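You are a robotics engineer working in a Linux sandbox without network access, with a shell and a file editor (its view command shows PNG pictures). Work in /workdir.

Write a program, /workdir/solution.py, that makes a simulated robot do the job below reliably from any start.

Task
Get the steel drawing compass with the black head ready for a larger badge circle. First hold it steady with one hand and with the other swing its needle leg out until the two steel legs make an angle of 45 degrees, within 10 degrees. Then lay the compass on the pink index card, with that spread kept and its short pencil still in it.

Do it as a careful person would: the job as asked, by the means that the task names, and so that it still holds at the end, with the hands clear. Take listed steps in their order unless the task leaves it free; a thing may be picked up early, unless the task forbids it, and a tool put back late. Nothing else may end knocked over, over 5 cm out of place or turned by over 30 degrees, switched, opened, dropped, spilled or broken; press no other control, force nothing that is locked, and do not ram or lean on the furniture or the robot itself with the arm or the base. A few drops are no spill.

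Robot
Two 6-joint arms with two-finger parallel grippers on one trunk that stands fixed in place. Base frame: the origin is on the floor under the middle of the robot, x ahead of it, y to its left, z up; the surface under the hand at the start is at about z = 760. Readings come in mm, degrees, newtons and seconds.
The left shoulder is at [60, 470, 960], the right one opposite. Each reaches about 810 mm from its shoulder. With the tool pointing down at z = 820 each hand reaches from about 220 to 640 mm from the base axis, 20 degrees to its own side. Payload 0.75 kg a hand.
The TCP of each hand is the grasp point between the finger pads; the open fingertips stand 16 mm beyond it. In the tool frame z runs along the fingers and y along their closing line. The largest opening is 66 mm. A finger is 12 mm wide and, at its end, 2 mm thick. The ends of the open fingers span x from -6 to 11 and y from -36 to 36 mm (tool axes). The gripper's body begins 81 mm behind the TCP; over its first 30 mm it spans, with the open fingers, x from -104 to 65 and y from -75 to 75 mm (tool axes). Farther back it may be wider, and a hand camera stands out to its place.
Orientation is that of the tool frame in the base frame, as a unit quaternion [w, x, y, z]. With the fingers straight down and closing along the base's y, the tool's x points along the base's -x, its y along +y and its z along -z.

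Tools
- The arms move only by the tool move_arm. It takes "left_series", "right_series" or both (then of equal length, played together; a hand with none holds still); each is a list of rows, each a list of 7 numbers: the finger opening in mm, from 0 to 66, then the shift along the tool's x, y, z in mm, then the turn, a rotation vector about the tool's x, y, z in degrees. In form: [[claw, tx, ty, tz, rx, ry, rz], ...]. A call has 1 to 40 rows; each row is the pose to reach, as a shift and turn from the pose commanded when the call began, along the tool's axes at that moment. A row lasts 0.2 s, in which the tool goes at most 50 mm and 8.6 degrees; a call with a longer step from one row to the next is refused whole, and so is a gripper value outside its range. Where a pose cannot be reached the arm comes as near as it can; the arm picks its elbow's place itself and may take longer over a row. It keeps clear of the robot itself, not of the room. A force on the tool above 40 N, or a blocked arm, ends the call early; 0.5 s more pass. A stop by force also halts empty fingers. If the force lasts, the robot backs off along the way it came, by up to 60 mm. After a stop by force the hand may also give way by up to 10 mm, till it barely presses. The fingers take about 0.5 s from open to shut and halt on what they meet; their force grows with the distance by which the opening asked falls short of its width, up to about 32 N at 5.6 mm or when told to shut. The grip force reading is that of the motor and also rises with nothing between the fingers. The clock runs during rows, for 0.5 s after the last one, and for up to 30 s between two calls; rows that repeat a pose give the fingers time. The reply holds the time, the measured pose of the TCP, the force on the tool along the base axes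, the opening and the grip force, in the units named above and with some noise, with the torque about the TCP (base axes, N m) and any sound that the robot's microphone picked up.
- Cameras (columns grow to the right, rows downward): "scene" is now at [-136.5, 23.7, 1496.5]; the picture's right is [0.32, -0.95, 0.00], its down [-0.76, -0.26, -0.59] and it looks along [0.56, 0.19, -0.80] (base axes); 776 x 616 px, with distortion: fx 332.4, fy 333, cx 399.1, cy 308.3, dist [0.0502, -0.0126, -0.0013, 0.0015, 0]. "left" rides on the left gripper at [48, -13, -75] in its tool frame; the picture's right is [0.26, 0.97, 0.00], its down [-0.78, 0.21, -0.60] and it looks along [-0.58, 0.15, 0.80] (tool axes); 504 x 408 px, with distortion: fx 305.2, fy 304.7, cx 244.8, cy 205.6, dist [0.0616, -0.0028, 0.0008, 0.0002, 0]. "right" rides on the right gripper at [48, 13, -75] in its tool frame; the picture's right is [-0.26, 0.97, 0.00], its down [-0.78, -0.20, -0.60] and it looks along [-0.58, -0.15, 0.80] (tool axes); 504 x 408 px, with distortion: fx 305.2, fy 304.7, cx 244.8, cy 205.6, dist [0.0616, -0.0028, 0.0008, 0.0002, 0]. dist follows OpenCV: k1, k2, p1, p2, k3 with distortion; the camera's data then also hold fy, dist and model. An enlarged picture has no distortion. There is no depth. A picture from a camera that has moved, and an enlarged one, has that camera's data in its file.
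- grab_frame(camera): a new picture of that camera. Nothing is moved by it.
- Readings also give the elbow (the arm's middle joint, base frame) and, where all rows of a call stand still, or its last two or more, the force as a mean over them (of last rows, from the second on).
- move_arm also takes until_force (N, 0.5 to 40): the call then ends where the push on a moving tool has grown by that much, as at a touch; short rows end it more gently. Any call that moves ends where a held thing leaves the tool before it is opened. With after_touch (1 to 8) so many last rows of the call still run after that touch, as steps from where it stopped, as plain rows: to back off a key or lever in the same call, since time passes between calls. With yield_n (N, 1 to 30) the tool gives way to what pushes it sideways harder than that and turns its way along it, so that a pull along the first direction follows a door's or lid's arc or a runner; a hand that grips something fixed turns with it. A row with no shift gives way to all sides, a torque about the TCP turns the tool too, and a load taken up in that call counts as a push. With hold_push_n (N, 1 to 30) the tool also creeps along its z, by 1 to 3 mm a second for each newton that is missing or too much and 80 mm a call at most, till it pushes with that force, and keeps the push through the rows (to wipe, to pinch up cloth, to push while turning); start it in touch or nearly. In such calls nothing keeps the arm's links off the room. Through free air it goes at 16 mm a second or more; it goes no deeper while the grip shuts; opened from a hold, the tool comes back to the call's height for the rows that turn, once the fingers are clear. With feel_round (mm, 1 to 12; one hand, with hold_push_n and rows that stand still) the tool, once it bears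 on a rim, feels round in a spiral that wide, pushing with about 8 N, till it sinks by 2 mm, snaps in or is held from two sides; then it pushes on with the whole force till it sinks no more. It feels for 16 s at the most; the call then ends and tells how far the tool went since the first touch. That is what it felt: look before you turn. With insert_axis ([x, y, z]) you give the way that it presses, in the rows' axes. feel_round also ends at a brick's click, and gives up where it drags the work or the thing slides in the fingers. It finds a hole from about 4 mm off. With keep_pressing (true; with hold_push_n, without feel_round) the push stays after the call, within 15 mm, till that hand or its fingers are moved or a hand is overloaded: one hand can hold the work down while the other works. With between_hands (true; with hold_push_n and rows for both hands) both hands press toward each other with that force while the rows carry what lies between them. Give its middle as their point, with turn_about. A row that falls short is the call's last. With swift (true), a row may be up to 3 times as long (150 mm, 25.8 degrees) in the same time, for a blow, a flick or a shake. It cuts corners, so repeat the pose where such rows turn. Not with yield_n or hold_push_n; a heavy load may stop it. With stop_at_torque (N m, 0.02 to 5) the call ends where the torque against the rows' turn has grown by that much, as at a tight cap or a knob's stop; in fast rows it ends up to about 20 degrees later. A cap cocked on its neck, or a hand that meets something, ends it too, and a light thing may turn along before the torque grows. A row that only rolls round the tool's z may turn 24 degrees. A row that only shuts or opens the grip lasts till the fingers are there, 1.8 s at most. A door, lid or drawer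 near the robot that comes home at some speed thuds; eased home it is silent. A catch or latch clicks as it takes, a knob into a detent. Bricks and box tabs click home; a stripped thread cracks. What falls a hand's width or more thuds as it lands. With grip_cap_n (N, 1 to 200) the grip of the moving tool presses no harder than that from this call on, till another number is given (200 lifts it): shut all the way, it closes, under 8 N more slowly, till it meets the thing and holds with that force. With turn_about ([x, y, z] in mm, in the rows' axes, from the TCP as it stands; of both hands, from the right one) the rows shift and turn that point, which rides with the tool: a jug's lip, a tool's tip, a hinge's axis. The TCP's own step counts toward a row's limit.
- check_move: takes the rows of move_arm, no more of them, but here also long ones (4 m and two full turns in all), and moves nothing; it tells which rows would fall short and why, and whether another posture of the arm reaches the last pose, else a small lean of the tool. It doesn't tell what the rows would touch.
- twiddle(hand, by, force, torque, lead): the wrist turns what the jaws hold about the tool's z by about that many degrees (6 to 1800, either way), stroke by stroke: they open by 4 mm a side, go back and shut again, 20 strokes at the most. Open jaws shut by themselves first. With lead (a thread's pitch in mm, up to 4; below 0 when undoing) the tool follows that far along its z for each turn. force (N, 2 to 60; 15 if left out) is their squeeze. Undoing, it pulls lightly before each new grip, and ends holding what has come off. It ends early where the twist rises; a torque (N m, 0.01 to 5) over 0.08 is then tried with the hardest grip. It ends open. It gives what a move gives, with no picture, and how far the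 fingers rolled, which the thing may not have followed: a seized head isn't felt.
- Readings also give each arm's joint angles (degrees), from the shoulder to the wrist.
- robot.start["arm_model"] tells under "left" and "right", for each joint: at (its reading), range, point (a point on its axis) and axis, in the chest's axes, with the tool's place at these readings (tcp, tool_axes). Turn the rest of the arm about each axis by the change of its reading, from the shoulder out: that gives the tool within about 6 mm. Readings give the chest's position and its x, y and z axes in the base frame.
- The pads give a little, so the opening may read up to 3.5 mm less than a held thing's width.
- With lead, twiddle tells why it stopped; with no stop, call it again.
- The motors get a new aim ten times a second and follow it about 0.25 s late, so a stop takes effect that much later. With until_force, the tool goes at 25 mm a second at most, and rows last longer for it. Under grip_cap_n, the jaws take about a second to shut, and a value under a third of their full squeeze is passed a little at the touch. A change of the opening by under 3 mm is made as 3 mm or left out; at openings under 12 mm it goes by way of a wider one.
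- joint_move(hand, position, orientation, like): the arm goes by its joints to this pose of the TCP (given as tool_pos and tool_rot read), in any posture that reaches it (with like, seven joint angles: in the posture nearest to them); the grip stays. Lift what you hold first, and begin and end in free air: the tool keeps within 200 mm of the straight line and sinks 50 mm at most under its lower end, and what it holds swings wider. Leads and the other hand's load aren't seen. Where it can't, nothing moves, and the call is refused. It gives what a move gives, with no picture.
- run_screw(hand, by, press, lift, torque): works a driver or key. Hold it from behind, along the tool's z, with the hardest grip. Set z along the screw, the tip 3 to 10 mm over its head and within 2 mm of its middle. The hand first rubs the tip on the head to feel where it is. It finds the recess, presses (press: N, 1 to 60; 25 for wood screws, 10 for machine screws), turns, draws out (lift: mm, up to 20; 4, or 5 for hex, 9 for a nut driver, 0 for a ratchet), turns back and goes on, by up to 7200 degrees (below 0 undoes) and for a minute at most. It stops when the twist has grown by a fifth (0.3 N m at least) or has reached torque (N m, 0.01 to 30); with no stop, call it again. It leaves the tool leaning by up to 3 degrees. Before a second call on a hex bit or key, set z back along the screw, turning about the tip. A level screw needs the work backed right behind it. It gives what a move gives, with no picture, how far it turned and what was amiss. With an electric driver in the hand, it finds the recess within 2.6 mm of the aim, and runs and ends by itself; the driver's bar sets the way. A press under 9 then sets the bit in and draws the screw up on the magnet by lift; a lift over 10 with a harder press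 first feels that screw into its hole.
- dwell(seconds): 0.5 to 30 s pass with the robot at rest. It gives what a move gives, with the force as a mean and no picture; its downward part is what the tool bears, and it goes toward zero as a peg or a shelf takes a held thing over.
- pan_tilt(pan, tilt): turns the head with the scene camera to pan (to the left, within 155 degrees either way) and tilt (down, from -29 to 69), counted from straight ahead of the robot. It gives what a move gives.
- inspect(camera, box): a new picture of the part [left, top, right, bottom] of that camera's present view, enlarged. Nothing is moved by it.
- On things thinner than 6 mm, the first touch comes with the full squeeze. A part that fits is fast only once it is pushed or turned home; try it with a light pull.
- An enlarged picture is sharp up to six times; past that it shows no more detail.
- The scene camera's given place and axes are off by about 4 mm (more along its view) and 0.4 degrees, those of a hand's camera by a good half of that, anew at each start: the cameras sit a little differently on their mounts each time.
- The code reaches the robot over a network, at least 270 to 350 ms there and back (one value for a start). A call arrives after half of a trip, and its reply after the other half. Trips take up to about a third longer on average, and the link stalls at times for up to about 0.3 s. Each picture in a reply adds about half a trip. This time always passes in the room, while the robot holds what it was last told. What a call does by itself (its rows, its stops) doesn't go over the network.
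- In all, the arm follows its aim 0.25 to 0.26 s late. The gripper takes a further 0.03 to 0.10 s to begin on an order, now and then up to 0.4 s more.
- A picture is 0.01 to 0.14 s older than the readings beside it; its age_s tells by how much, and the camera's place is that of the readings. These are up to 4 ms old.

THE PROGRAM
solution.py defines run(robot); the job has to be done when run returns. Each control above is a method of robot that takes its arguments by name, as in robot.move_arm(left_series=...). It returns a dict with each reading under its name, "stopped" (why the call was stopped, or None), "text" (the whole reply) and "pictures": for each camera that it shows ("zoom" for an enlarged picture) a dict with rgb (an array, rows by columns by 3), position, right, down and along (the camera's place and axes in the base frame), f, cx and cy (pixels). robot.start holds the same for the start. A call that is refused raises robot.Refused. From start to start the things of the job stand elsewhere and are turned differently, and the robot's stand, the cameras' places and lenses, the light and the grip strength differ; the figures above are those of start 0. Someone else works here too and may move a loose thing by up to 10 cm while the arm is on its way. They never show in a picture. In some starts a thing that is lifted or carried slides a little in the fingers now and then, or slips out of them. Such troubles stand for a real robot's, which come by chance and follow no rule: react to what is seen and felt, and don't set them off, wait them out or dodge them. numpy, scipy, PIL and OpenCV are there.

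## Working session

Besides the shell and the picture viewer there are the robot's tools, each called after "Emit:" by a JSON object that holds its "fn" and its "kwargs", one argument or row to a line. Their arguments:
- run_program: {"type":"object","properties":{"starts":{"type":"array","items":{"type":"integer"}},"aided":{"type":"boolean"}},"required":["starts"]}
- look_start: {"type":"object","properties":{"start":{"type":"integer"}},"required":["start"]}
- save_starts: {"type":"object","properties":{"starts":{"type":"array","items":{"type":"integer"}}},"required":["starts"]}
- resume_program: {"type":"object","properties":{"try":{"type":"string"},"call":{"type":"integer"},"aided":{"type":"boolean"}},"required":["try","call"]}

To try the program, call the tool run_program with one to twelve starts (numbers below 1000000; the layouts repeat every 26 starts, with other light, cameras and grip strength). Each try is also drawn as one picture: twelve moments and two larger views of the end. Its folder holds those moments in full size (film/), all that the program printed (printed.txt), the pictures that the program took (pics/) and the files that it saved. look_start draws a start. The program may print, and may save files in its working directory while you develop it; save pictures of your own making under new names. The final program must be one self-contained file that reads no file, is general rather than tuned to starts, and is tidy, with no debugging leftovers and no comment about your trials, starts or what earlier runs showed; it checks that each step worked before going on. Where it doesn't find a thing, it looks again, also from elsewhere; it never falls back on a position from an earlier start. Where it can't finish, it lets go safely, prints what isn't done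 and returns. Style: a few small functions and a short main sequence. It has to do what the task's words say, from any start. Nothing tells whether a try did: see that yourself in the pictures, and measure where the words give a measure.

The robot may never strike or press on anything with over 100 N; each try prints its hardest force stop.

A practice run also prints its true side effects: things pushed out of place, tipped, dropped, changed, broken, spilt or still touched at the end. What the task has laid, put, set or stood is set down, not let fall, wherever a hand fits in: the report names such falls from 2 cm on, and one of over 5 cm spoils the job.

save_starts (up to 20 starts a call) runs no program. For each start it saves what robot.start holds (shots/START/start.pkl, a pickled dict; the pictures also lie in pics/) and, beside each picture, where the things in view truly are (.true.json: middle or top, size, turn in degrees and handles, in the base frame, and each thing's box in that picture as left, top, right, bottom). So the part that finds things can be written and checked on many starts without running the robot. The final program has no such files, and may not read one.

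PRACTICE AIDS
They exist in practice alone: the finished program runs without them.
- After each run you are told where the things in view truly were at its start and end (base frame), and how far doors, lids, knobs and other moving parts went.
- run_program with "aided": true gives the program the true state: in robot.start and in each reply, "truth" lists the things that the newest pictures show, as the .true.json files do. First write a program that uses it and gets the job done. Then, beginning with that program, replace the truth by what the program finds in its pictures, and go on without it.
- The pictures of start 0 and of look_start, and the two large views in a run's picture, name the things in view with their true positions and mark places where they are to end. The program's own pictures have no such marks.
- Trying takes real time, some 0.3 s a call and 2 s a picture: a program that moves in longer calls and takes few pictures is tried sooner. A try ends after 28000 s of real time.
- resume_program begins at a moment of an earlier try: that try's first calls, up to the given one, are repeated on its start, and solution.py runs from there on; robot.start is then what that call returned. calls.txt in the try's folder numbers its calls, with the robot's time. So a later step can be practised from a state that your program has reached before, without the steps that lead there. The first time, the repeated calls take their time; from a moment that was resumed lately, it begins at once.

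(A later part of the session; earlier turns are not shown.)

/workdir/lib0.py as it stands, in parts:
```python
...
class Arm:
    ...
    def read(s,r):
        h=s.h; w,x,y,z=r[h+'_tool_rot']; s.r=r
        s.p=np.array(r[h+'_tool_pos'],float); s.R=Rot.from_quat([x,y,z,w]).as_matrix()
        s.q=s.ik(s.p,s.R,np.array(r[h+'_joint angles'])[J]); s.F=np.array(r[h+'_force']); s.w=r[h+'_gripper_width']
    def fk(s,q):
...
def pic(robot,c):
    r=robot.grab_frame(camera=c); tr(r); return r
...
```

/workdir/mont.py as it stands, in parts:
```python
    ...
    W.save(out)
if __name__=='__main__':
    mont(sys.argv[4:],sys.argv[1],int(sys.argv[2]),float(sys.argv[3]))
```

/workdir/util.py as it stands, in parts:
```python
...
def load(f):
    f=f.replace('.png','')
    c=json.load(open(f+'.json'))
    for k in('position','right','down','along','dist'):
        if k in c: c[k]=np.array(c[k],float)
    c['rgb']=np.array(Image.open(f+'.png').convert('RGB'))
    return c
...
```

View /workdir/pics/m.png

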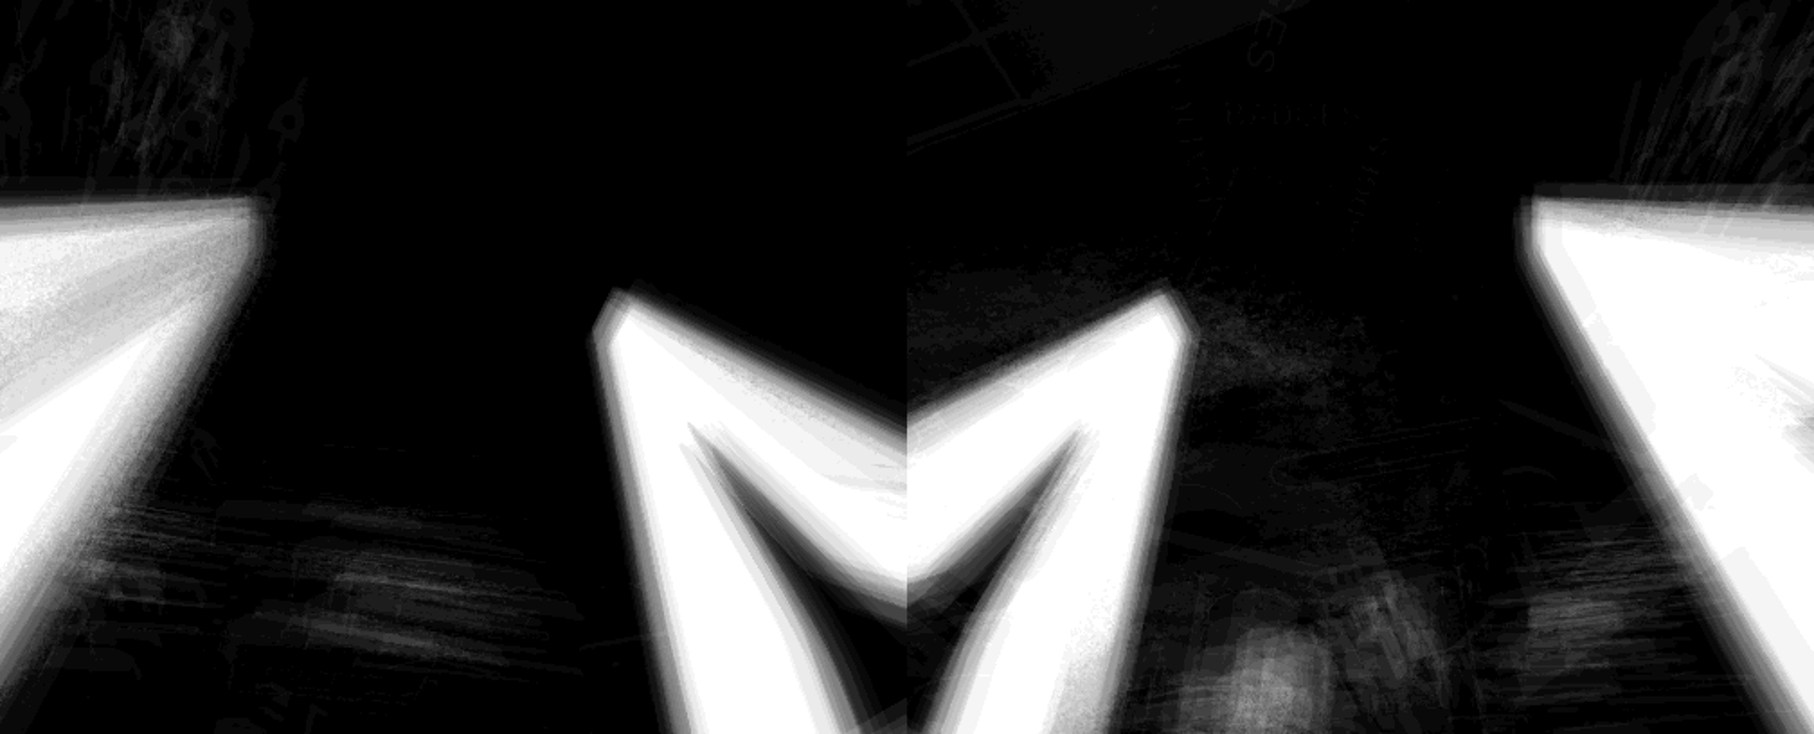

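```bash
cd /workdir; cat > vis.py <<'E'
from collections import namedtuple
import cv2
import numpy as np
from scipy.ndimage import gaussian_filter1d
from scipy.spatial.transform import Rotation

UP = np.array([0.0, 0.0, 1.0])
DESK_Z = 760.0
LYING_Z = DESK_Z + 5
DRAWN_SPREAD = 23.6
Compass = namedtuple("Compass", "pivot axes spread")
# side, from x y half-width, to x y half-width, half-height, capped ends
PARTS = {
    "needle leg": (1, 10.0, 3.9, 2.0, 66.0, 13.6, 2.0, 0.0, ()),
    "needle": (1, 66.0, 13.6, 2.0, 76.0, 15.3, 0.6, 0.0, ()),
    "pencil leg": (-1, 10.0, -3.9, 2.0, 55.0, -12.8, 2.0, 0.0, ()),
    "pencil": (-1, 14.0, -23.2, 3.7, 64.0, -21.1, 3.7, 0.0, (0,)),
    "nut": (-1, 67.0, -27.0, 5.5, 67.2, -30.5, 5.5, 0.0, ()),
    "head": (0, -3.5, 0.0, 7.7, 9.0, 0.0, 7.7, 4.0, ()),
    "shoulder": (0, -9.5, 0.0, 3.2, -3.5, 0.0, 7.7, 4.0, ()),
    "stem": (0, -26.0, 0.0, 2.0, -12.0, 0.0, 2.0, 0.0, (0,)),
}

def turn(degrees):
    return cv2.Rodrigues(np.radians(np.asarray(degrees, float)))[0]
def turn_of(axes):
    return Rotation.from_matrix(axes).as_rotvec(degrees=True)
def unit(v):
    return v / np.linalg.norm(v, axis=-1, keepdims=True)

def project(pic, points):
    d = np.asarray(points, float) - pic["position"]
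    depth = np.maximum(d @ pic["along"], 1.0)
    x, y = d @ pic["right"] / depth, d @ pic["down"] / depth
    k1, k2, p1, p2, k3 = pic.get("dist", np.zeros(5))
    r = np.minimum(x * x + y * y, 3.0)
    bulge = 1 + r * (k1 + r * (k2 + r * k3))
    u = x * bulge + 2 * p1 * x * y + p2 * (r + 2 * x * x)
    v = y * bulge + 2 * p2 * x * y + p1 * (r + 2 * y * y)
    return np.stack([pic["cx"] + pic["f"] * u, pic["cy"] + pic.get("fy", pic["f"]) * v], -1)

def sample(pic, image, points):
    uv = project(pic, points).astype(np.float32)
    return cv2.remap(image, uv, None, cv2.INTER_LINEAR, borderValue=np.nan)

def warmth(pic):
    rgb = cv2.GaussianBlur(pic["rgb"].astype(np.float32), (0, 0), 0.7)
    warm = rgb[..., 0] - rgb[..., 1:].min(axis=2)
    if "hidden" in pic: warm[pic["hidden"] > 0] = np.nan
    return warm, rgb[..., 0]

def part_ends(part, spread):
    side, x0, y0, r0, x1, y1, r1 = part[:7]
    swing = turn(UP * side * (spread - DRAWN_SPREAD) / 2)
    return swing @ [x0, y0, 0], swing @ [x1, y1, 0], r0, r1

def outline(compass, eye):
    up = compass.axes[:, 2]
    rows = []
    for k, part in enumerate(PARTS.values()):
        a, b, r0, r1 = part_ends(part, compass.spread)
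        a, b = compass.pivot + compass.axes @ a, compass.pivot + compass.axes @ b
        along = unit(b - a); across = np.cross(up, along)
        t = np.linspace(0.1, 0.9, 3 + int(np.linalg.norm(b - a) / 3))[:, None]
        middle, radius = a + t * (b - a), r0 + t * (r1 - r0)
        edges = []
        for sign in (1, -1):
            tangent = b - a + sign * (r1 - r0) * across
            edges.append((middle + sign * radius * across * (part[7] > 0), tangent, sign * across, radius * (part[7] == 0), part[7]))
        if part[8]:
            edges.append((a + np.linspace(-0.4, 0.4, 4)[:, None] * r0 * across, across, -along, 0, 0.9 * r0))
        for centre, tangent, outward, radius, height in edges:
            normal = unit(np.cross(tangent, centre - eye))
            normal *= np.sign(normal @ outward)[:, None]
            point = centre + radius * normal + height * np.sign(normal @ up)[:, None] * up
            rows.append(np.column_stack([point, normal, np.full((len(point), 2), [part[0], k])]))
    rows = np.vstack(rows)
    return rows[:, :3], rows[:, 3:6], rows[:, 6], rows[:, 7].astype(int)

def find_steps(pic, image, points, normals, reach):
    """Offset along each normal of the sharpest rise in image, and its height."""
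    offsets = np.arange(-reach - 1.0, reach + 1.01, 0.2)
    profile = sample(pic, image, points[:, None] + offsets[:, None] * normals[:, None])
    rise = profile[:, 6:] - profile[:, :-6]
    rise = gaussian_filter1d(np.nan_to_num(rise), 1.0, axis=1)
    offsets = offsets[3:-3]
    best = np.argmax(rise * np.exp(-0.5 * (offsets / reach / 1.2) ** 2), axis=1)
    near = np.clip(rise, 1e-6, None) ** 2 * (np.abs(offsets - offsets[best, None]) < 0.7)
    seen = np.isfinite(profile[:, len(profile[0]) // 2 - 4:len(profile[0]) // 2 + 5]).all(axis=1)
    return near @ offsets / near.sum(axis=1), rise[np.arange(len(best)), best], seen

def robust_step(slopes, offsets, weights, drift, sigma, scale):
    step = np.zeros(len(sigma))
    for _ in range(4):
        w = weights / (1 + ((offsets - slopes @ step) / scale) ** 2) / 0.6 ** 2
        step = np.linalg.solve(slopes.T * w @ slopes + np.diag(sigma ** -2), slopes.T * w @ offsets - drift / sigma ** 2)
    return step

def fit_compass(pic, guess, height_sigma, tilt_sigma=3.0, debug=None):
    warm, _ = warmth(pic)
    sigma = np.array([20, 20, height_sigma, tilt_sigma, tilt_sigma, 20, 20.0])
    c = guess
    for reach in (3, 3, 2.4, 2, 1.4, 1.4, 1, 1, 1, 1):
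        points, normals, side, part = outline(c, pic["position"])
        offsets, rise, seen = find_steps(pic, warm, points, normals, reach)
        if seen.sum() < 30: return guess, np.zeros(len(PARTS)), 0
        around = np.nanpercentile(sample(pic, warm, (points + 3 * normals)[None, seen]), 70)
        weights = np.clip(rise / (0.35 * max(around, 12)), 0, 1) ** 2 * seen
        lever = np.radians(np.cross(points - c.pivot, normals))
        slopes = np.column_stack([normals, lever, side * (lever @ c.axes[:, 2]) / 2])
        drift = np.r_[c.pivot - guess.pivot, turn_of(c.axes @ guess.axes.T), c.spread - guess.spread]
        step = robust_step(slopes, offsets, weights, drift, sigma, reach / 2.5)
        c = Compass(c.pivot + step[:3], turn(step[3:6]) @ c.axes, c.spread + step[6])
    good = (weights > 0.25) & (np.abs(offsets) < 0.7)
    if debug is not None: debug.update(points=points, normals=normals, offsets=offsets, weights=weights, seen=seen, good=good, part=part)
    return c, np.bincount(part, good, len(PARTS)) / np.maximum(np.bincount(part, seen, len(PARTS)), 4), good.sum() / seen.sum()

def top_view(pic, image, centre, half, scale):
    x, y = (np.arange(-(h // scale), h // scale + 1) * scale for h in half)
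    grid = centre + np.stack(np.broadcast_arrays(x, y[:, None], 0.0), -1)
    return sample(pic, image, grid), grid

def stencil(axes, spread, scale):
    size = int(70 / scale)
    mask = np.zeros((2 * size + 1,) * 2, np.uint8)
    for part in PARTS.values():
        a, b, r0, r1 = part_ends(part, spread)
        across = np.cross(UP, unit(b - a))
        corners = np.array([a + r0 * across, b + r1 * across, b - r1 * across, a - r0 * across]) - MIDDLE
        cv2.fillConvexPoly(mask, np.int32(((corners @ axes.T)[:, :2] / scale + size) * 16), 255, cv2.LINE_AA, 4)
    shape = cv2.GaussianBlur(mask.astype(np.float32), (0, 0), 0.8 / scale)
    shape /= shape.sum()
    return shape - cv2.GaussianBlur(shape, (0, 0), 6 / scale)
MIDDLE = np.array([28.0, -7.0, 0.0])

def match_compass(pic, centre, half, scale, poses, count=1):
    warm, red = warmth(pic)
    tint, grid = top_view(pic, warm / (red + 15), centre, half, scale)
    tint = np.maximum(np.nan_to_num(tint), 0)
    ground = cv2.morphologyEx(tint, cv2.MORPH_CLOSE, cv2.getStructuringElement(cv2.MORPH_ELLIPSE, (int(12 / scale) * 2 + 1,) * 2))
    grey = (ground - tint) / np.maximum(ground, 0.15)
    best, which = np.full(grey.shape, -1.0, np.float32), np.zeros(grey.shape, int)
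    for k, pose in enumerate(poses):
        score = cv2.filter2D(grey, -1, stencil(*pose, scale), borderType=cv2.BORDER_CONSTANT)
        which[score > best] = k
        best = np.maximum(best, score)
    found = []
    for _ in range(count):
        row, column = np.unravel_index(best.argmax(), best.shape)
        axes, spread = poses[which[row, column]]
        found.append((Compass(grid[row, column] - axes @ MIDDLE, axes, spread), best[row, column]))
        cv2.circle(best, (int(column), int(row)), int(50 / scale), -1, -1)
    return found
E
cat > t1.py <<'E'
from vis import *
import pickle,json,time
np.set_printoptions(precision=2,suppress=True,linewidth=200)
poses=[(turn([0,0,a])@turn([f,0,0]),s) for a in range(0,360,10) for f in(0,180) for s in(24,45)]
for s in range(26):
    d=pickle.load(open(f'shots/{s}/start.pkl','rb'))
    T={t['name']:t for c in['scene','left','right'] for t in json.load(open(f'shots/{s}/pics/000_{c}.true.json'))['things']}
    t0=time.time()
    f=match_compass(d['pictures']['scene'],np.array([500,0,765.]),(380,900),2.0,poses,4)
    piv=np.array(T['compass head']['pivot'])
    print(s,round(time.time()-t0,1),[(int(np.linalg.norm(c.pivot-piv)),round(float(q),3),int(np.degrees(np.arctan2(c.axes[1,0],c.axes[0,0]))),int(c.axes[2,2]),c.spread) for c,q in f])
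E
python3 t1.py
```

```text
0 2.1 [(10, 0.173, -19, 1, 24), (748, 0.1, 140, -1, 45), (241, 0.091, 70, -1, 24), (259, 0.09, 119, 1, 45)]
1 2.0 [(4, 0.18, -19, 1, 24), (392, 0.089, 70, 1, 45), (216, 0.078, -109, 0, 45), (156, 0.077, 160, -1, 45)]
2 2.0 [(6, 0.173, -19, 1, 24), (742, 0.107, 140, -1, 45), (400, 0.099, 70, 1, 45), (217, 0.085, -109, 0, 45)]
3 2.1 [(17, 0.157, -19, 1, 24), (752, 0.107, 140, -1, 45), (672, 0.093, -40, -1, 45), (263, 0.083, 70, -1, 45)]
4 2.1 [(6, 0.171, -19, 1, 24), (741, 0.099, 140, -1, 45), (243, 0.086, 70, -1, 45), (398, 0.076, 70, 1, 45)]
5 2.1 [(22, 0.16, -19, 1, 24), (711, 0.101, 10, 1, 45), (667, 0.094, 20, 1, 45), (444, 0.093, -109, 0, 45)]
6 2.1 [(7, 0.113, 29, 1, 24), (278, 0.066, 150, -1, 24), (222, 0.066, -59, 1, 45), (236, 0.063, -30, -1, 24)]
7 2.1 [(20, 0.169, -19, 1, 24), (244, 0.096, -59, 1, 45), (270, 0.092, 59, -1, 45), (417, 0.088, 70, 1, 45)]
8 2.1 [(14, 0.157, -19, 1, 24), (711, 0.106, 20, 1, 45), (253, 0.096, 119, 1, 45), (238, 0.086, -59, 1, 45)]
9 2.1 [(14, 0.149, -19, 1, 24), (717, 0.108, 20, 1, 45), (407, 0.107, 70, 1, 45), (662, 0.097, 20, 1, 45)]
10 2.2 [(7, 0.19, -19, 1, 24), (739, 0.102, 140, -1, 45), (400, 0.08, 70, 1, 45), (661, 0.078, -30, 1, 45)]
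11 2.2 [(16, 0.155, -19, 1, 24), (232, 0.095, -120, -1, 45), (238, 0.093, -120, -1, 45), (436, 0.09, -109, 0, 45)]
12 2.2 [(10, 0.149, -19, 1, 24), (740, 0.097, 180, -1, 24), (234, 0.093, -59, 1, 45), (326, 0.09, -59, 1, 45)]
13 2.2 [(14, 0.233, -19, 1, 24), (450, 0.133, 110, -1, 45), (755, 0.108, 140, -1, 45), (465, 0.105, 110, -1, 45)]
14 2.1 [(16, 0.154, -19, 1, 24), (560, 0.102, -140, 0, 24), (747, 0.101, 140, -1, 45), (263, 0.096, 119, 1, 45)]
15 2.0 [(16, 0.188, -19, 1, 24), (442, 0.092, -109, 0, 45), (240, 0.09, -120, -1, 45), (293, 0.085, 59, -1, 45)]
16 2.1 [(9, 0.137, -19, 1, 24), (734, 0.099, 180, -1, 24), (359, 0.083, 110, 1, 24), (394, 0.081, -69, 0, 45)]
17 2.1 [(16, 0.138, -19, 1, 24), (719, 0.104, 20, 1, 45), (255, 0.101, 119, 1, 45), (273, 0.091, 110, 1, 45)]
18 2.1 [(12, 0.136, -19, 1, 24), (743, 0.101, 140, -1, 45), (543, 0.096, -100, 0, 24), (483, 0.094, 100, -1, 24)]
19 2.1 [(8, 0.176, -19, 1, 24), (605, 0.103, 100, -1, 24), (668, 0.093, -40, -1, 45), (245, 0.091, 119, 1, 45)]
20 2.1 [(11, 0.157, -19, 1, 24), (242, 0.082, -69, 0, 45), (501, 0.078, -109, 0, 45), (134, 0.076, 10, 1, 45)]
21 2.1 [(11, 0.177, -19, 1, 24), (732, 0.107, 140, -1, 45), (403, 0.085, 70, 1, 45), (652, 0.084, -40, -1, 45)]
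22 2.1 [(12, 0.144, -19, 1, 24), (745, 0.101, 140, -1, 45), (406, 0.088, 70, 1, 45), (341, 0.075, -59, -1, 45)]
23 2.1 [(5, 0.163, -19, 1, 24), (384, 0.101, 110, 1, 45), (207, 0.095, -109, 0, 45), (413, 0.093, -109, 0, 45)]
24 2.1 [(6, 0.154, -19, 1, 24), (740, 0.099, 140, -1, 45), (215, 0.094, -109, 0, 45), (248, 0.087, 110, 1, 45)]
25 2.1 [(10, 0.145, -19, 1, 24), (742, 0.102, 140, -1, 45), (236, 0.09, 110, 1, 45), (403, 0.085, 70, 1, 45)]
```

```bash
cd /workdir; cat > t2.py <<'E'
from vis import *
import vis,util,sys
from PIL import Image
np.set_printoptions(precision=1,suppress=True,linewidth=200)
def draw(pic,c,dbg,label,size=(600,480)):
    uv=project(pic,dbg['points']); lo=np.maximum(uv.min(0)-15,0); hi=np.minimum(uv.max(0)+15,pic['rgb'].shape[1::-1])
    if (hi-lo).min()<10: lo=np.zeros(2);hi=np.array(pic['rgb'].shape[1::-1],float)
    s=min(size[0]/(hi[0]-lo[0]),size[1]/(hi[1]-lo[1]))
    im=cv2.warpAffine(pic['rgb'],np.array([[s,0,-lo[0]*s],[0,s,-lo[1]*s]]),size,flags=cv2.INTER_CUBIC)
    for p,g,se in zip(uv,dbg['good'],dbg['seen']):
        cv2.circle(im,tuple(np.int32((p-lo)*s)),1,(0,255,0) if g else (255,0,0) if se else (0,0,255),-1)
    cv2.putText(im,label,(3,14),0,.45,(255,255,0))
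    return im
def tile(ims,cols,out):
    ims=ims+[np.zeros_like(ims[0])]*(-len(ims)%cols)
    Image.fromarray(np.vstack([np.hstack(ims[i:i+cols]) for i in range(0,len(ims),cols)])).save(out)
def head(c): return np.degrees(np.arctan2(c.axes[1,0],c.axes[0,0]))
CASES=[('006_start1/pics/002_zoom',[380,80,765],-17.5,23.6),('005_start1/pics/003_left',[380,80,765],-17.5,23.6),('005_start1/pics/006_left',[380,80,765],-17.5,23.6),
('005_start1/pics/009_left',[380,80,765],-17.5,23.6),('005_start1/pics/012_left',[380,80,765],-17.5,23.6),('007_start8/pics/006_left',[430,80,765],-17.5,23.6),('007_start8/pics/008_left',[430,80,765],-17.5,23.6),('007_start1/pics/008_left',[380,80,765],-17.5,23.6),
('008_start3/pics/010_left',[380,80,765],-17.5,23.6),('008_start3/pics/028_left',[343,-51,793],-46,23.6),('008_start3/pics/036_right',[343,-51,793],-46,23.6),('008_start3/pics/058_right',[343,-51,793],-46,40.5),('008_start3/pics/059_left',[343,-51,793],-46,40.5),('008_start3/pics/069_left',[343,-51,765],-47,40.5),('008_start3/pics/060_zoom',[343,-51,793],-46,40.5),('008_start3/pics/055_right',[343,-51,793],-46,40.5)]
if __name__=='__main__':
  ims=[]
  for f,piv,h,s in CASES:
    pic=util.load('runs/'+f); piv=np.array(piv,float)
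    poses=[(turn([0,0,h+a]),sp) for a in range(-12,13,4) for sp in(s-6,s,s+6)]
    (g,q),=match_compass(pic,piv+turn([0,0,h])@MIDDLE,(90,90),1.0,poses)
    dbg={}
    c,parts,frac=fit_compass(pic,g,1 if 'zoom' in f else 5,debug=dbg)
    print(f[-13:],round(float(q),2),'d',c.pivot-piv,'h',round(head(c)-h,1),'up',c.axes[:,2]*57.3,'s',round(c.spread-s,1),round(frac,2),parts)
    ims.append(draw(pic,c,dbg,f,(450,400)))
  tile(ims,4,'pics/m.png')
E
python3 t2.py
```

```text
pics/002_zoom 0.34 d [-1.4  0.5  0.1] h -0.6 up [-0.6  1.6 57.3] s 0.3 0.91 [1.  1.  1.  0.9 0.8 0.9 1.  0.6]
pics/003_left 0.33 d [ 2.3 -0.   5.7] h -1.6 up [ 1.2 -1.5 57.3] s 0.5 0.87 [1.  1.  0.9 0.8 0.5 0.9 0.5 1. ]
pics/006_left 0.33 d [ 3.3 -0.9  1.7] h -2.4 up [ 1.1  0.9 57.3] s 0.6 0.92 [1.  1.  0.9 0.8 0.6 0.9 0.9 1. ]
pics/009_left 0.29 d [3.  0.2 5.4] h -2.2 up [ 1.8 -1.5 57.3] s -0.1 1.0 [1. 1. 1. 1. 1. 1. 0. 0.]
pics/012_left 0.26 d [1.9 0.7 3.8] h -1.8 up [ 0.7  1.2 57.3] s 2.1 0.88 [1.  1.  0.9 0.8 0.8 0.9 1.  0.9]
pics/006_left 0.31 d [ 5.6 18.   1. ] h 0.7 up [-0.7 -2.5 57.2] s 0.3 0.81 [1.  1.  0.4 0.7 0.9 1.  1.  1. ]
pics/008_left 0.31 d [ 7.2 17.8  2.2] h 1.0 up [-0.  -1.8 57.3] s 0.1 0.8 [1.  1.  0.7 0.6 1.  1.  1.  0.8]
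pics/008_left 0.33 d [3.3 4.4 0.7] h -1.2 up [-3.5 -1.5 57.2] s 0.4 0.92 [1.  1.  0.9 0.7 1.  1.  1.  1. ]
pics/010_left 0.29 d [4.5 3.8 3.2] h 3.4 up [-1.4 -2.2 57.2] s 0.7 0.87 [1.  0.  0.8 0.8 0.8 0.9 0.5 1. ]
pics/028_left 0.23 d [5.2 1.7 1.3] h 3.2 up [ 0.2 -0.9 57.3] s 1.3 0.78 [1.  0.  0.8 0.9 0.  0.1 0.4 1. ]
ics/036_right 0.19 d [ 4.2  3.1 -6.7] h -1.5 up [-4.7 -6.1 56.8] s 1.7 0.94 [1.  1.  0.9 0.9 1.  0.9 0.  0. ]
ics/058_right 0.2 d [ 5.8  4.4 -5.1] h -0.6 up [-6.3 -5.  56.7] s 1.8 0.95 [1.  1.  0.9 0.9 1.  1.  0.  0. ]
pics/059_left 0.25 d [3.9 2.4 1.2] h 3.7 up [ 1.3  0.3 57.3] s 1.1 0.79 [1.  0.  0.9 0.9 0.  0.1 0.9 0.7]
pics/069_left 0.31 d [3.9 1.2 3.2] h 4.7 up [-3.9  3.1 57.1] s 1.1 0.81 [1.  0.  0.8 0.5 0.8 1.  1.  0.8]
pics/060_zoom 0.22 d [ 6.6 -8.9  0.4] h -0.8 up [-6.6  2.1 56.9] s 1.3 0.65 [0.8 1.  0.8 0.9 0.9 0.  0.  0. ]
ics/055_right 0.17 d [ 1.   3.9 -6.1] h 0.1 up [-7.9 -3.9 56.6] s 1.6 0.94 [1.  1.  1.  0.9 0.8 0.8 0.  0. ]
```

View /workdir/pics/m.png

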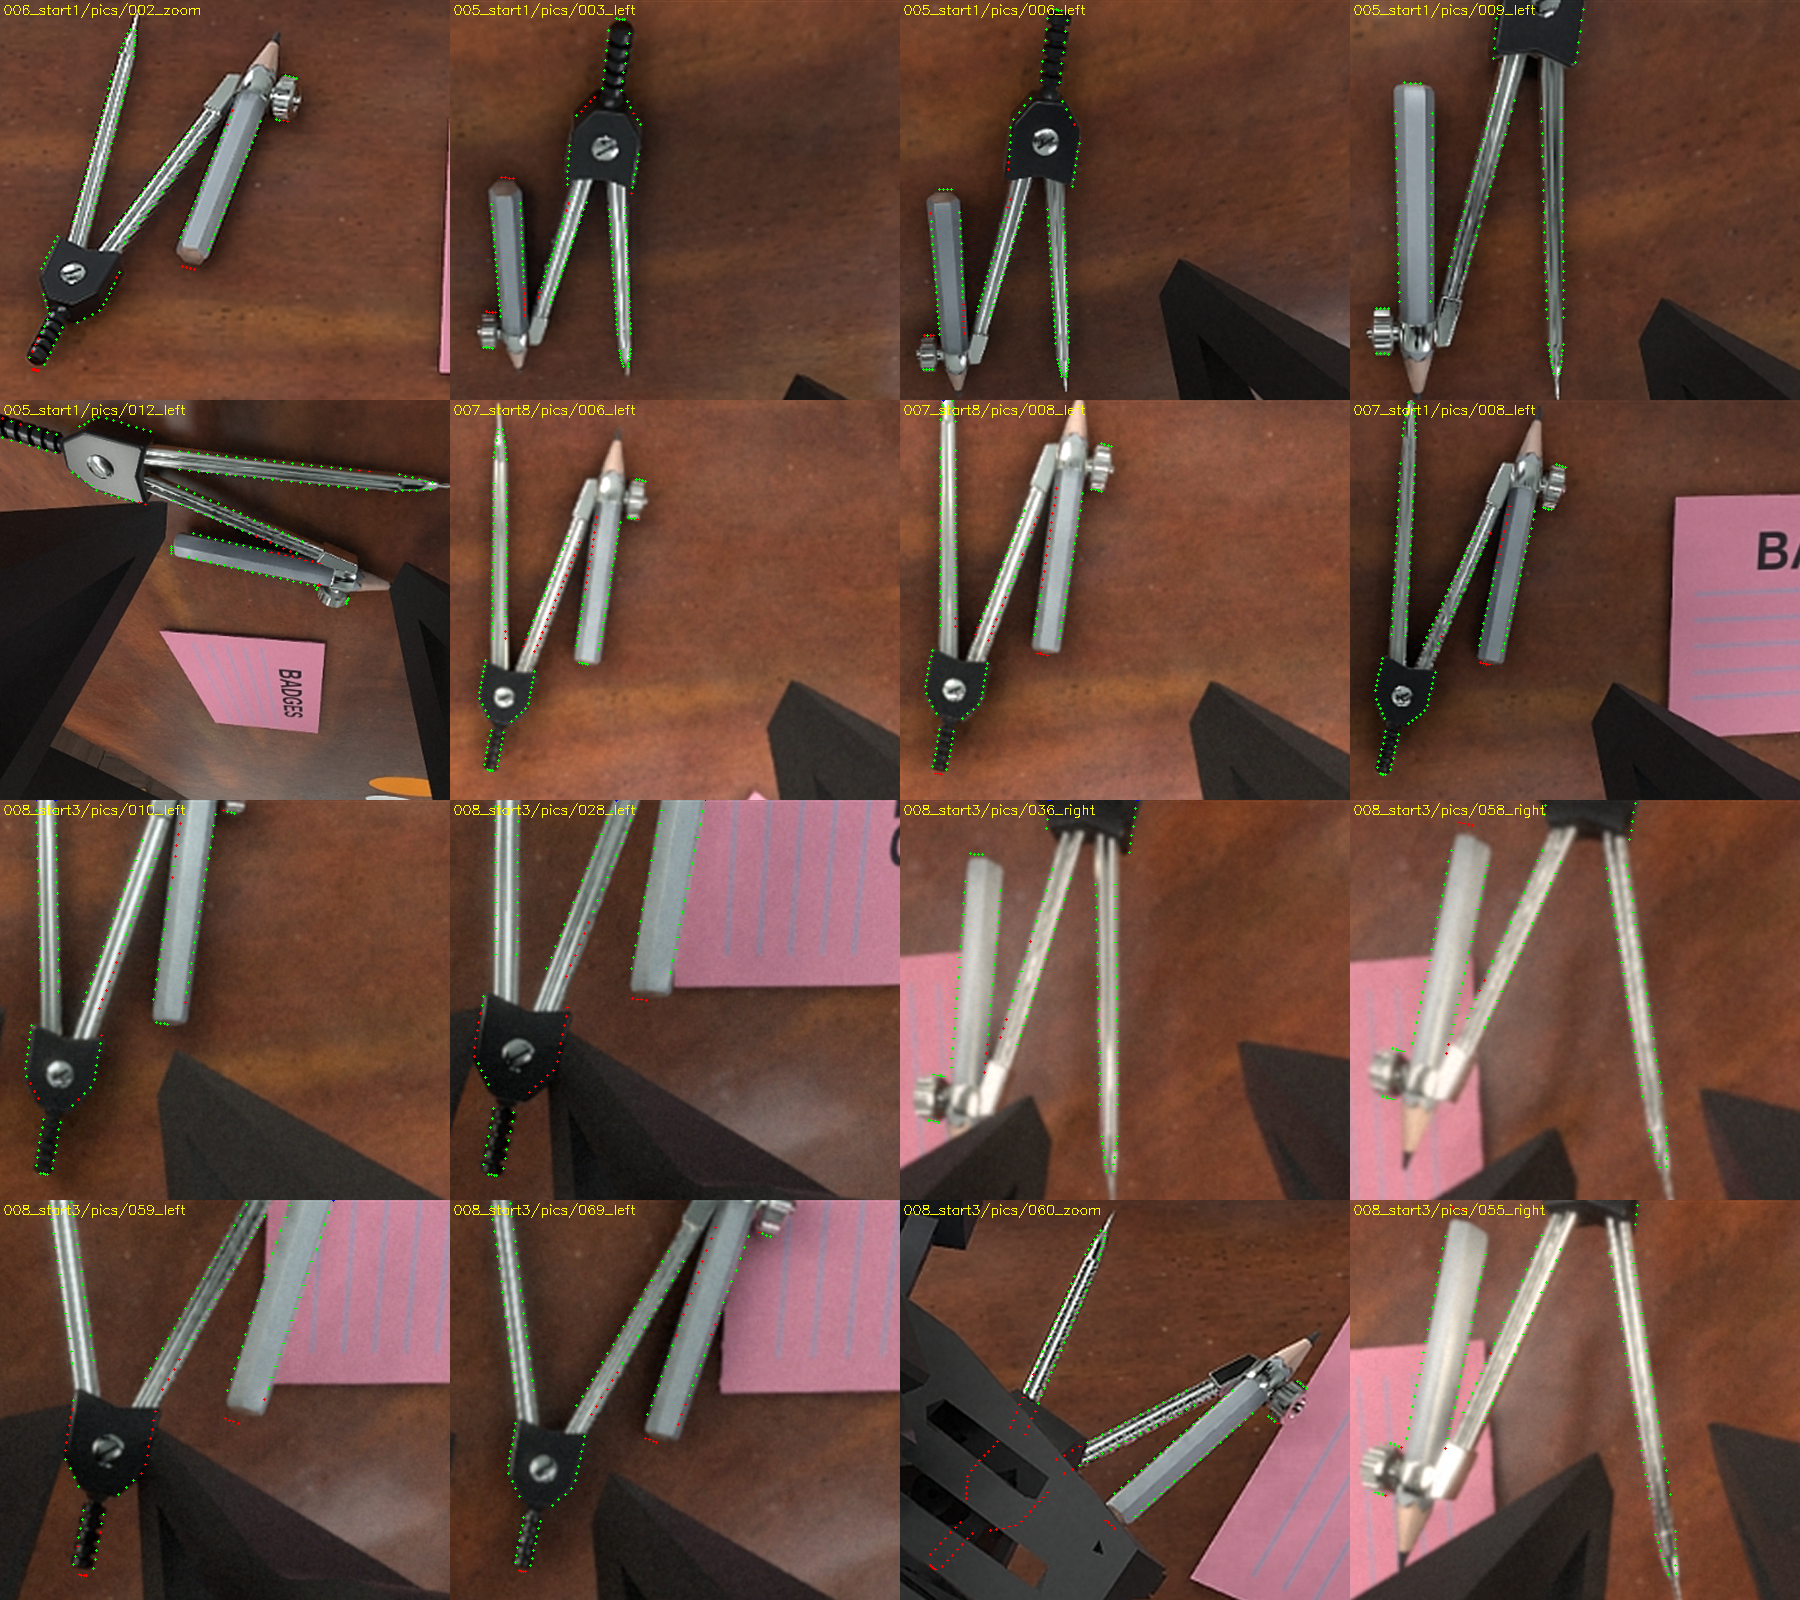

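```bash
cd /workdir; cat > fing2.py <<'E'
from vis import *
import util,pickle,glob
from t2 import tile
from scipy.optimize import least_squares
np.set_printoptions(precision=2,suppress=True,linewidth=200)
def toolcam(c,r,h):
    w,x,y,z=r[h+'_tool_rot']; R=Rotation.from_quat([x,y,z,w]).as_matrix(); p=np.array(r[h+'_tool_pos'])
    c=dict(c); c['position']=R.T@(c['position']-p)
    for k in('right','down','along'): c[k]=R.T@c[k]
    return c
pics=[]
for s in range(26):
    d=pickle.load(open(f'shots/{s}/start.pkl','rb'))
    for h in('left','right'):
        c=toolcam(d['pictures'][h],d,h); c['w']=d[h+'_gripper_width']; c['id']=len(pics); pics.append(c)
print(np.mean([c['position'] for c in pics[::2]],0),np.std([c['position'] for c in pics[::2]],0),np.mean([c['position'] for c in pics[1::2]],0))
for f,i,w in(('008_start3/pics/010_left',6,32),('008_start3/pics/032_right',7,37),('008_start3/pics/058_right',7,22.4),('007_start8/pics/053_left',16,40),('007_start8/pics/008_left',16,66),('005_start1/pics/017_left',2,0)):
    c=dict(pics[i]); c['rgb']=util.load('runs/'+f)['rgb']; c['w']=w; 
    if w>0: pics+= [c]*3
for c in pics: c['red']=np.log(cv2.GaussianBlur(c['rgb'][...,0].astype(np.float32),(0,0),.8)+10)
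def edges(M,w,eye):
    A,A2,B,B2=M
    P=[];N=[]
    for s in(-1,1):
        for a,b,out in((A,A2,[-1,-1,0]),(B,B2,[1,1,0])):
            a=(a+[0,w/2,0])*[1,s,1]; b=(b+[0,w/2,0])*[1,s,1]
            p=a+np.linspace(.06,1,14)[:,None]*(b-a); n=unit(np.cross(b-a,p-eye)); mid=((A+B+A2+B2)/4+[0,w/2,0])*[1,s,1]
            P.append(p);N.append(n*np.sign(((p-mid)*n).sum(1))[:,None])
    return np.vstack(P),np.vstack(N)
mk=lambda m:np.array([[m[0],m[1],16],[m[2],m[3],-14],[m[4],m[5],16],[m[6],m[7],-14]])
m=np.array([-3,0,-8,0,7.5,1.5,14,12.]); T=np.zeros((52,3))
for reach in(7,5,4,3,2,1.5,1,1):
    obs=[]
    for c in pics:
        cc=dict(c,position=c['position']+T[c['id']]); P,N=edges(mk(m),c['w'],cc['position'])
        o,rise,seen=find_steps(cc,c['red'],P,N,reach); obs.append((P+o[:,None]*N-T[c['id']],N,np.clip(rise/.25,0,1)*seen))
    def res(x):
        TT=x[8:].reshape(-1,3); r=[]
        for c,(Q,N,w) in zip(pics,obs):
            P,_=edges(mk(x[:8]),c['w'],c['position']); r.append(((P-TT[c['id']]-Q)*N).sum(1)*w)
        return np.r_[np.concatenate(r),TT.ravel()*.05,TT.mean(0)*5,x[1]*.3,x[3]*.3]
    x0=np.r_[m,T.ravel()]
    x=least_squares(res,x0,loss='cauchy',f_scale=reach/3,max_nfev=4).x; m=x[:8];T=x[8:].reshape(-1,3)
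    print(reach,m,T.std(0),np.median(np.abs(res(x))))
print(T.min(0),T.max(0),T[[2,6,7,16]])
ims=[]
for c in pics[:6]+pics[52::3]+pics[12:13]:
    cc=dict(c,position=c['position']+T[c['id']]); P,N=edges(mk(m),c['w'],cc['position']); im=c['rgb'].copy()
    for p in project(cc,P): cv2.circle(im,tuple(np.int32(p+.5)),1,(0,255,0),-1)
    ims.append(im[60:330,20:480])
tile(ims,4,'pics/m.png')
E
python3 fing2.py
python3 - <<'E'
import sys; sys.path.insert(0,'/workdir')
from vis import *
import pickle,json
np.set_printoptions(precision=2,suppress=True,linewidth=200)
for s in range(26):
    d=pickle.load(open(f'/workdir/shots/{s}/start.pkl','rb')); c=d['pictures']['scene']
    T={t['name']:t for t in json.load(open(f'/workdir/shots/{s}/pics/000_scene.true.json'))['things']}
    rgb=cv2.GaussianBlur(c['rgb'].astype(np.float32),(0,0),.8)
    k,_=top_view(c,rgb,np.array(T['index card']['centre']),(14,14),2); k=np.median(k.reshape(-1,3),0)
    w,_=top_view(c,rgb,np.array(T['compass head']['pivot'])+[0,150,0],(60,60),2); w=w.reshape(-1,3); w=w[w[:,0]>1.15*w[:,1]]
    f=lambda p:(p[...,2]-p[...,1])/(p[...,0]-p[...,1])
    print(s,k,round(float(1-k[1]/k[0]),2),round(float(f(k)),2),'wood',np.median(w,0) if len(w) else 0,np.percentile(f(w),[50,98]) if len(w) else 0)
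E
```

```text
[ 47.04 -13.37 -74.76] [0.15 0.16 0.12] [ 47.21  12.89 -76.97]
7 [ -3.96   0.8  -12.55   2.99   7.49   1.27  14.09  12.98] [1.61 1.77 0.45] 0.2937153161739137
5 [ -3.71   0.9  -12.46   3.09   7.45   1.33  14.03  13.06] [1.61 1.69 0.45] 0.20831812484999188
4 [ -0.52  -0.57 -11.77   2.72   7.49   0.78  13.78  13.41] [2.14 2.22 3.53] 0.12282895955326766
3 [ -0.4   -0.36 -11.7    2.79   7.45   0.79  13.75  13.4 ] [2.14 2.18 3.48] 0.10683145394890552
2 [ -0.4   -0.36 -11.7    2.79   7.45   0.79  13.75  13.4 ] [2.14 2.18 3.48] 0.1228828370265678
1.5 [ -0.4   -0.36 -11.7    2.79   7.45   0.79  13.75  13.4 ] [2.14 2.18 3.48] 0.10303600355944674
1 [ -0.4   -0.36 -11.7    2.79   7.45   0.79  13.75  13.4 ] [2.14 2.18 3.48] 0.07174377354639036
1 [ -0.4   -0.36 -11.7    2.79   7.45   0.79  13.75  13.4 ] [2.14 2.18 3.48] 0.07174377354639036
[-6.55 -6.88 -6.11] [ 6.01  4.78 15.45] [[ 1.48  1.47 -1.29]
 [-1.27  2.44 -1.24]
 [ 1.45  1.88 -1.66]
 [ 0.28  3.23 -0.57]]
0 [196.76 130.86 143.48] 0.33 0.19 wood [152.17 124.24 115.66] [-0.31 -0.25]
1 [104.52  83.6   92.79] 0.2 0.44 wood [107.9   66.07  51.63] [-0.35 -0.28]
2 [205.71 139.94 158.8 ] 0.32 0.29 wood [111.08  65.97  44.66] [-0.46 -0.37]
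3 [200.9  136.33 158.16] 0.32 0.34 wood [139.82  98.73  83.9 ] [-0.44 -0.37]
4 [217.06 147.55 169.27] 0.32 0.31 wood [152.59 101.87  83.3 ] [-0.39 -0.31]
5 [161.53 112.85 131.39] 0.3 0.38 wood [152.65 114.98  95.22] [-0.51 -0.39]
6 [226.72 150.21 164.52] 0.34 0.19 wood [123.34  79.48  57.8 ] [-0.47 -0.34]
7 [220.66 143.58 159.39] 0.35 0.21 wood [167.01 127.11 110.86] [-0.4  -0.31]
8 [246.2  174.66 194.48] 0.29 0.28 wood [155.07 105.02  82.62] [-0.48 -0.41]
9 [156.85 103.11 128.56] 0.34 0.47 wood [149.45  83.88  58.58] [-0.39 -0.32]
10 [253.81 181.19 204.25] 0.29 0.32 wood [171.79 111.81  88.7 ] [-0.36 -0.29]
11 [234.42 153.74 169.32] 0.34 0.19 wood [231.39 183.17 158.5 ] [-0.51 -0.43]
12 [229.2  147.64 164.85] 0.36 0.21 wood [173.04 128.06 112.84] [-0.35 -0.29]
13 [202.75 145.37 171.85] 0.28 0.46 wood [152.25 123.91 115.34] [-0.32 -0.19]
14 [214.36 145.29 165.36] 0.32 0.29 wood [156.71 121.   108.19] [-0.37 -0.29]
15 [217.48 147.12 162.35] 0.32 0.22 wood [153.2  117.54 105.34] [-0.37 -0.27]
16 [230.94 139.61 154.95] 0.4 0.17 wood [164.57 105.86  84.2 ] [-0.36 -0.31]
17 [214.68 138.23 154.3 ] 0.36 0.21 wood [187.33 141.27 120.2 ] [-0.43 -0.37]
18 [226.52 157.79 169.82] 0.3 0.18 wood [124.08  72.46  52.67] [-0.4  -0.28]
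19 [248.94 167.43 190.68] 0.33 0.29 wood [222.07 177.   162.39] [-0.33 -0.27]
20 [166.92 117.21 139.23] 0.3 0.44 wood [183.06 156.52 149.35] [-0.27 -0.17]
21 [226.58 154.   176.79] 0.32 0.31 wood [163.44 125.25 110.03] [-0.41 -0.33]
22 [228.54 152.66 172.65] 0.33 0.26 wood [164.76 124.04 110.92] [-0.35 -0.27]
23 [212.91 149.15 170.69] 0.3 0.34 wood [162.69 128.38 116.74] [-0.34 -0.25]
24 [232.88 161.25 184.  ] 0.31 0.32 wood [164.51 128.82 118.05] [-0.35 -0.29]
25 [181.35 116.49 134.65] 0.36 0.28 wood [103.42  62.29  50.2 ] [-0.3  -0.23]
```

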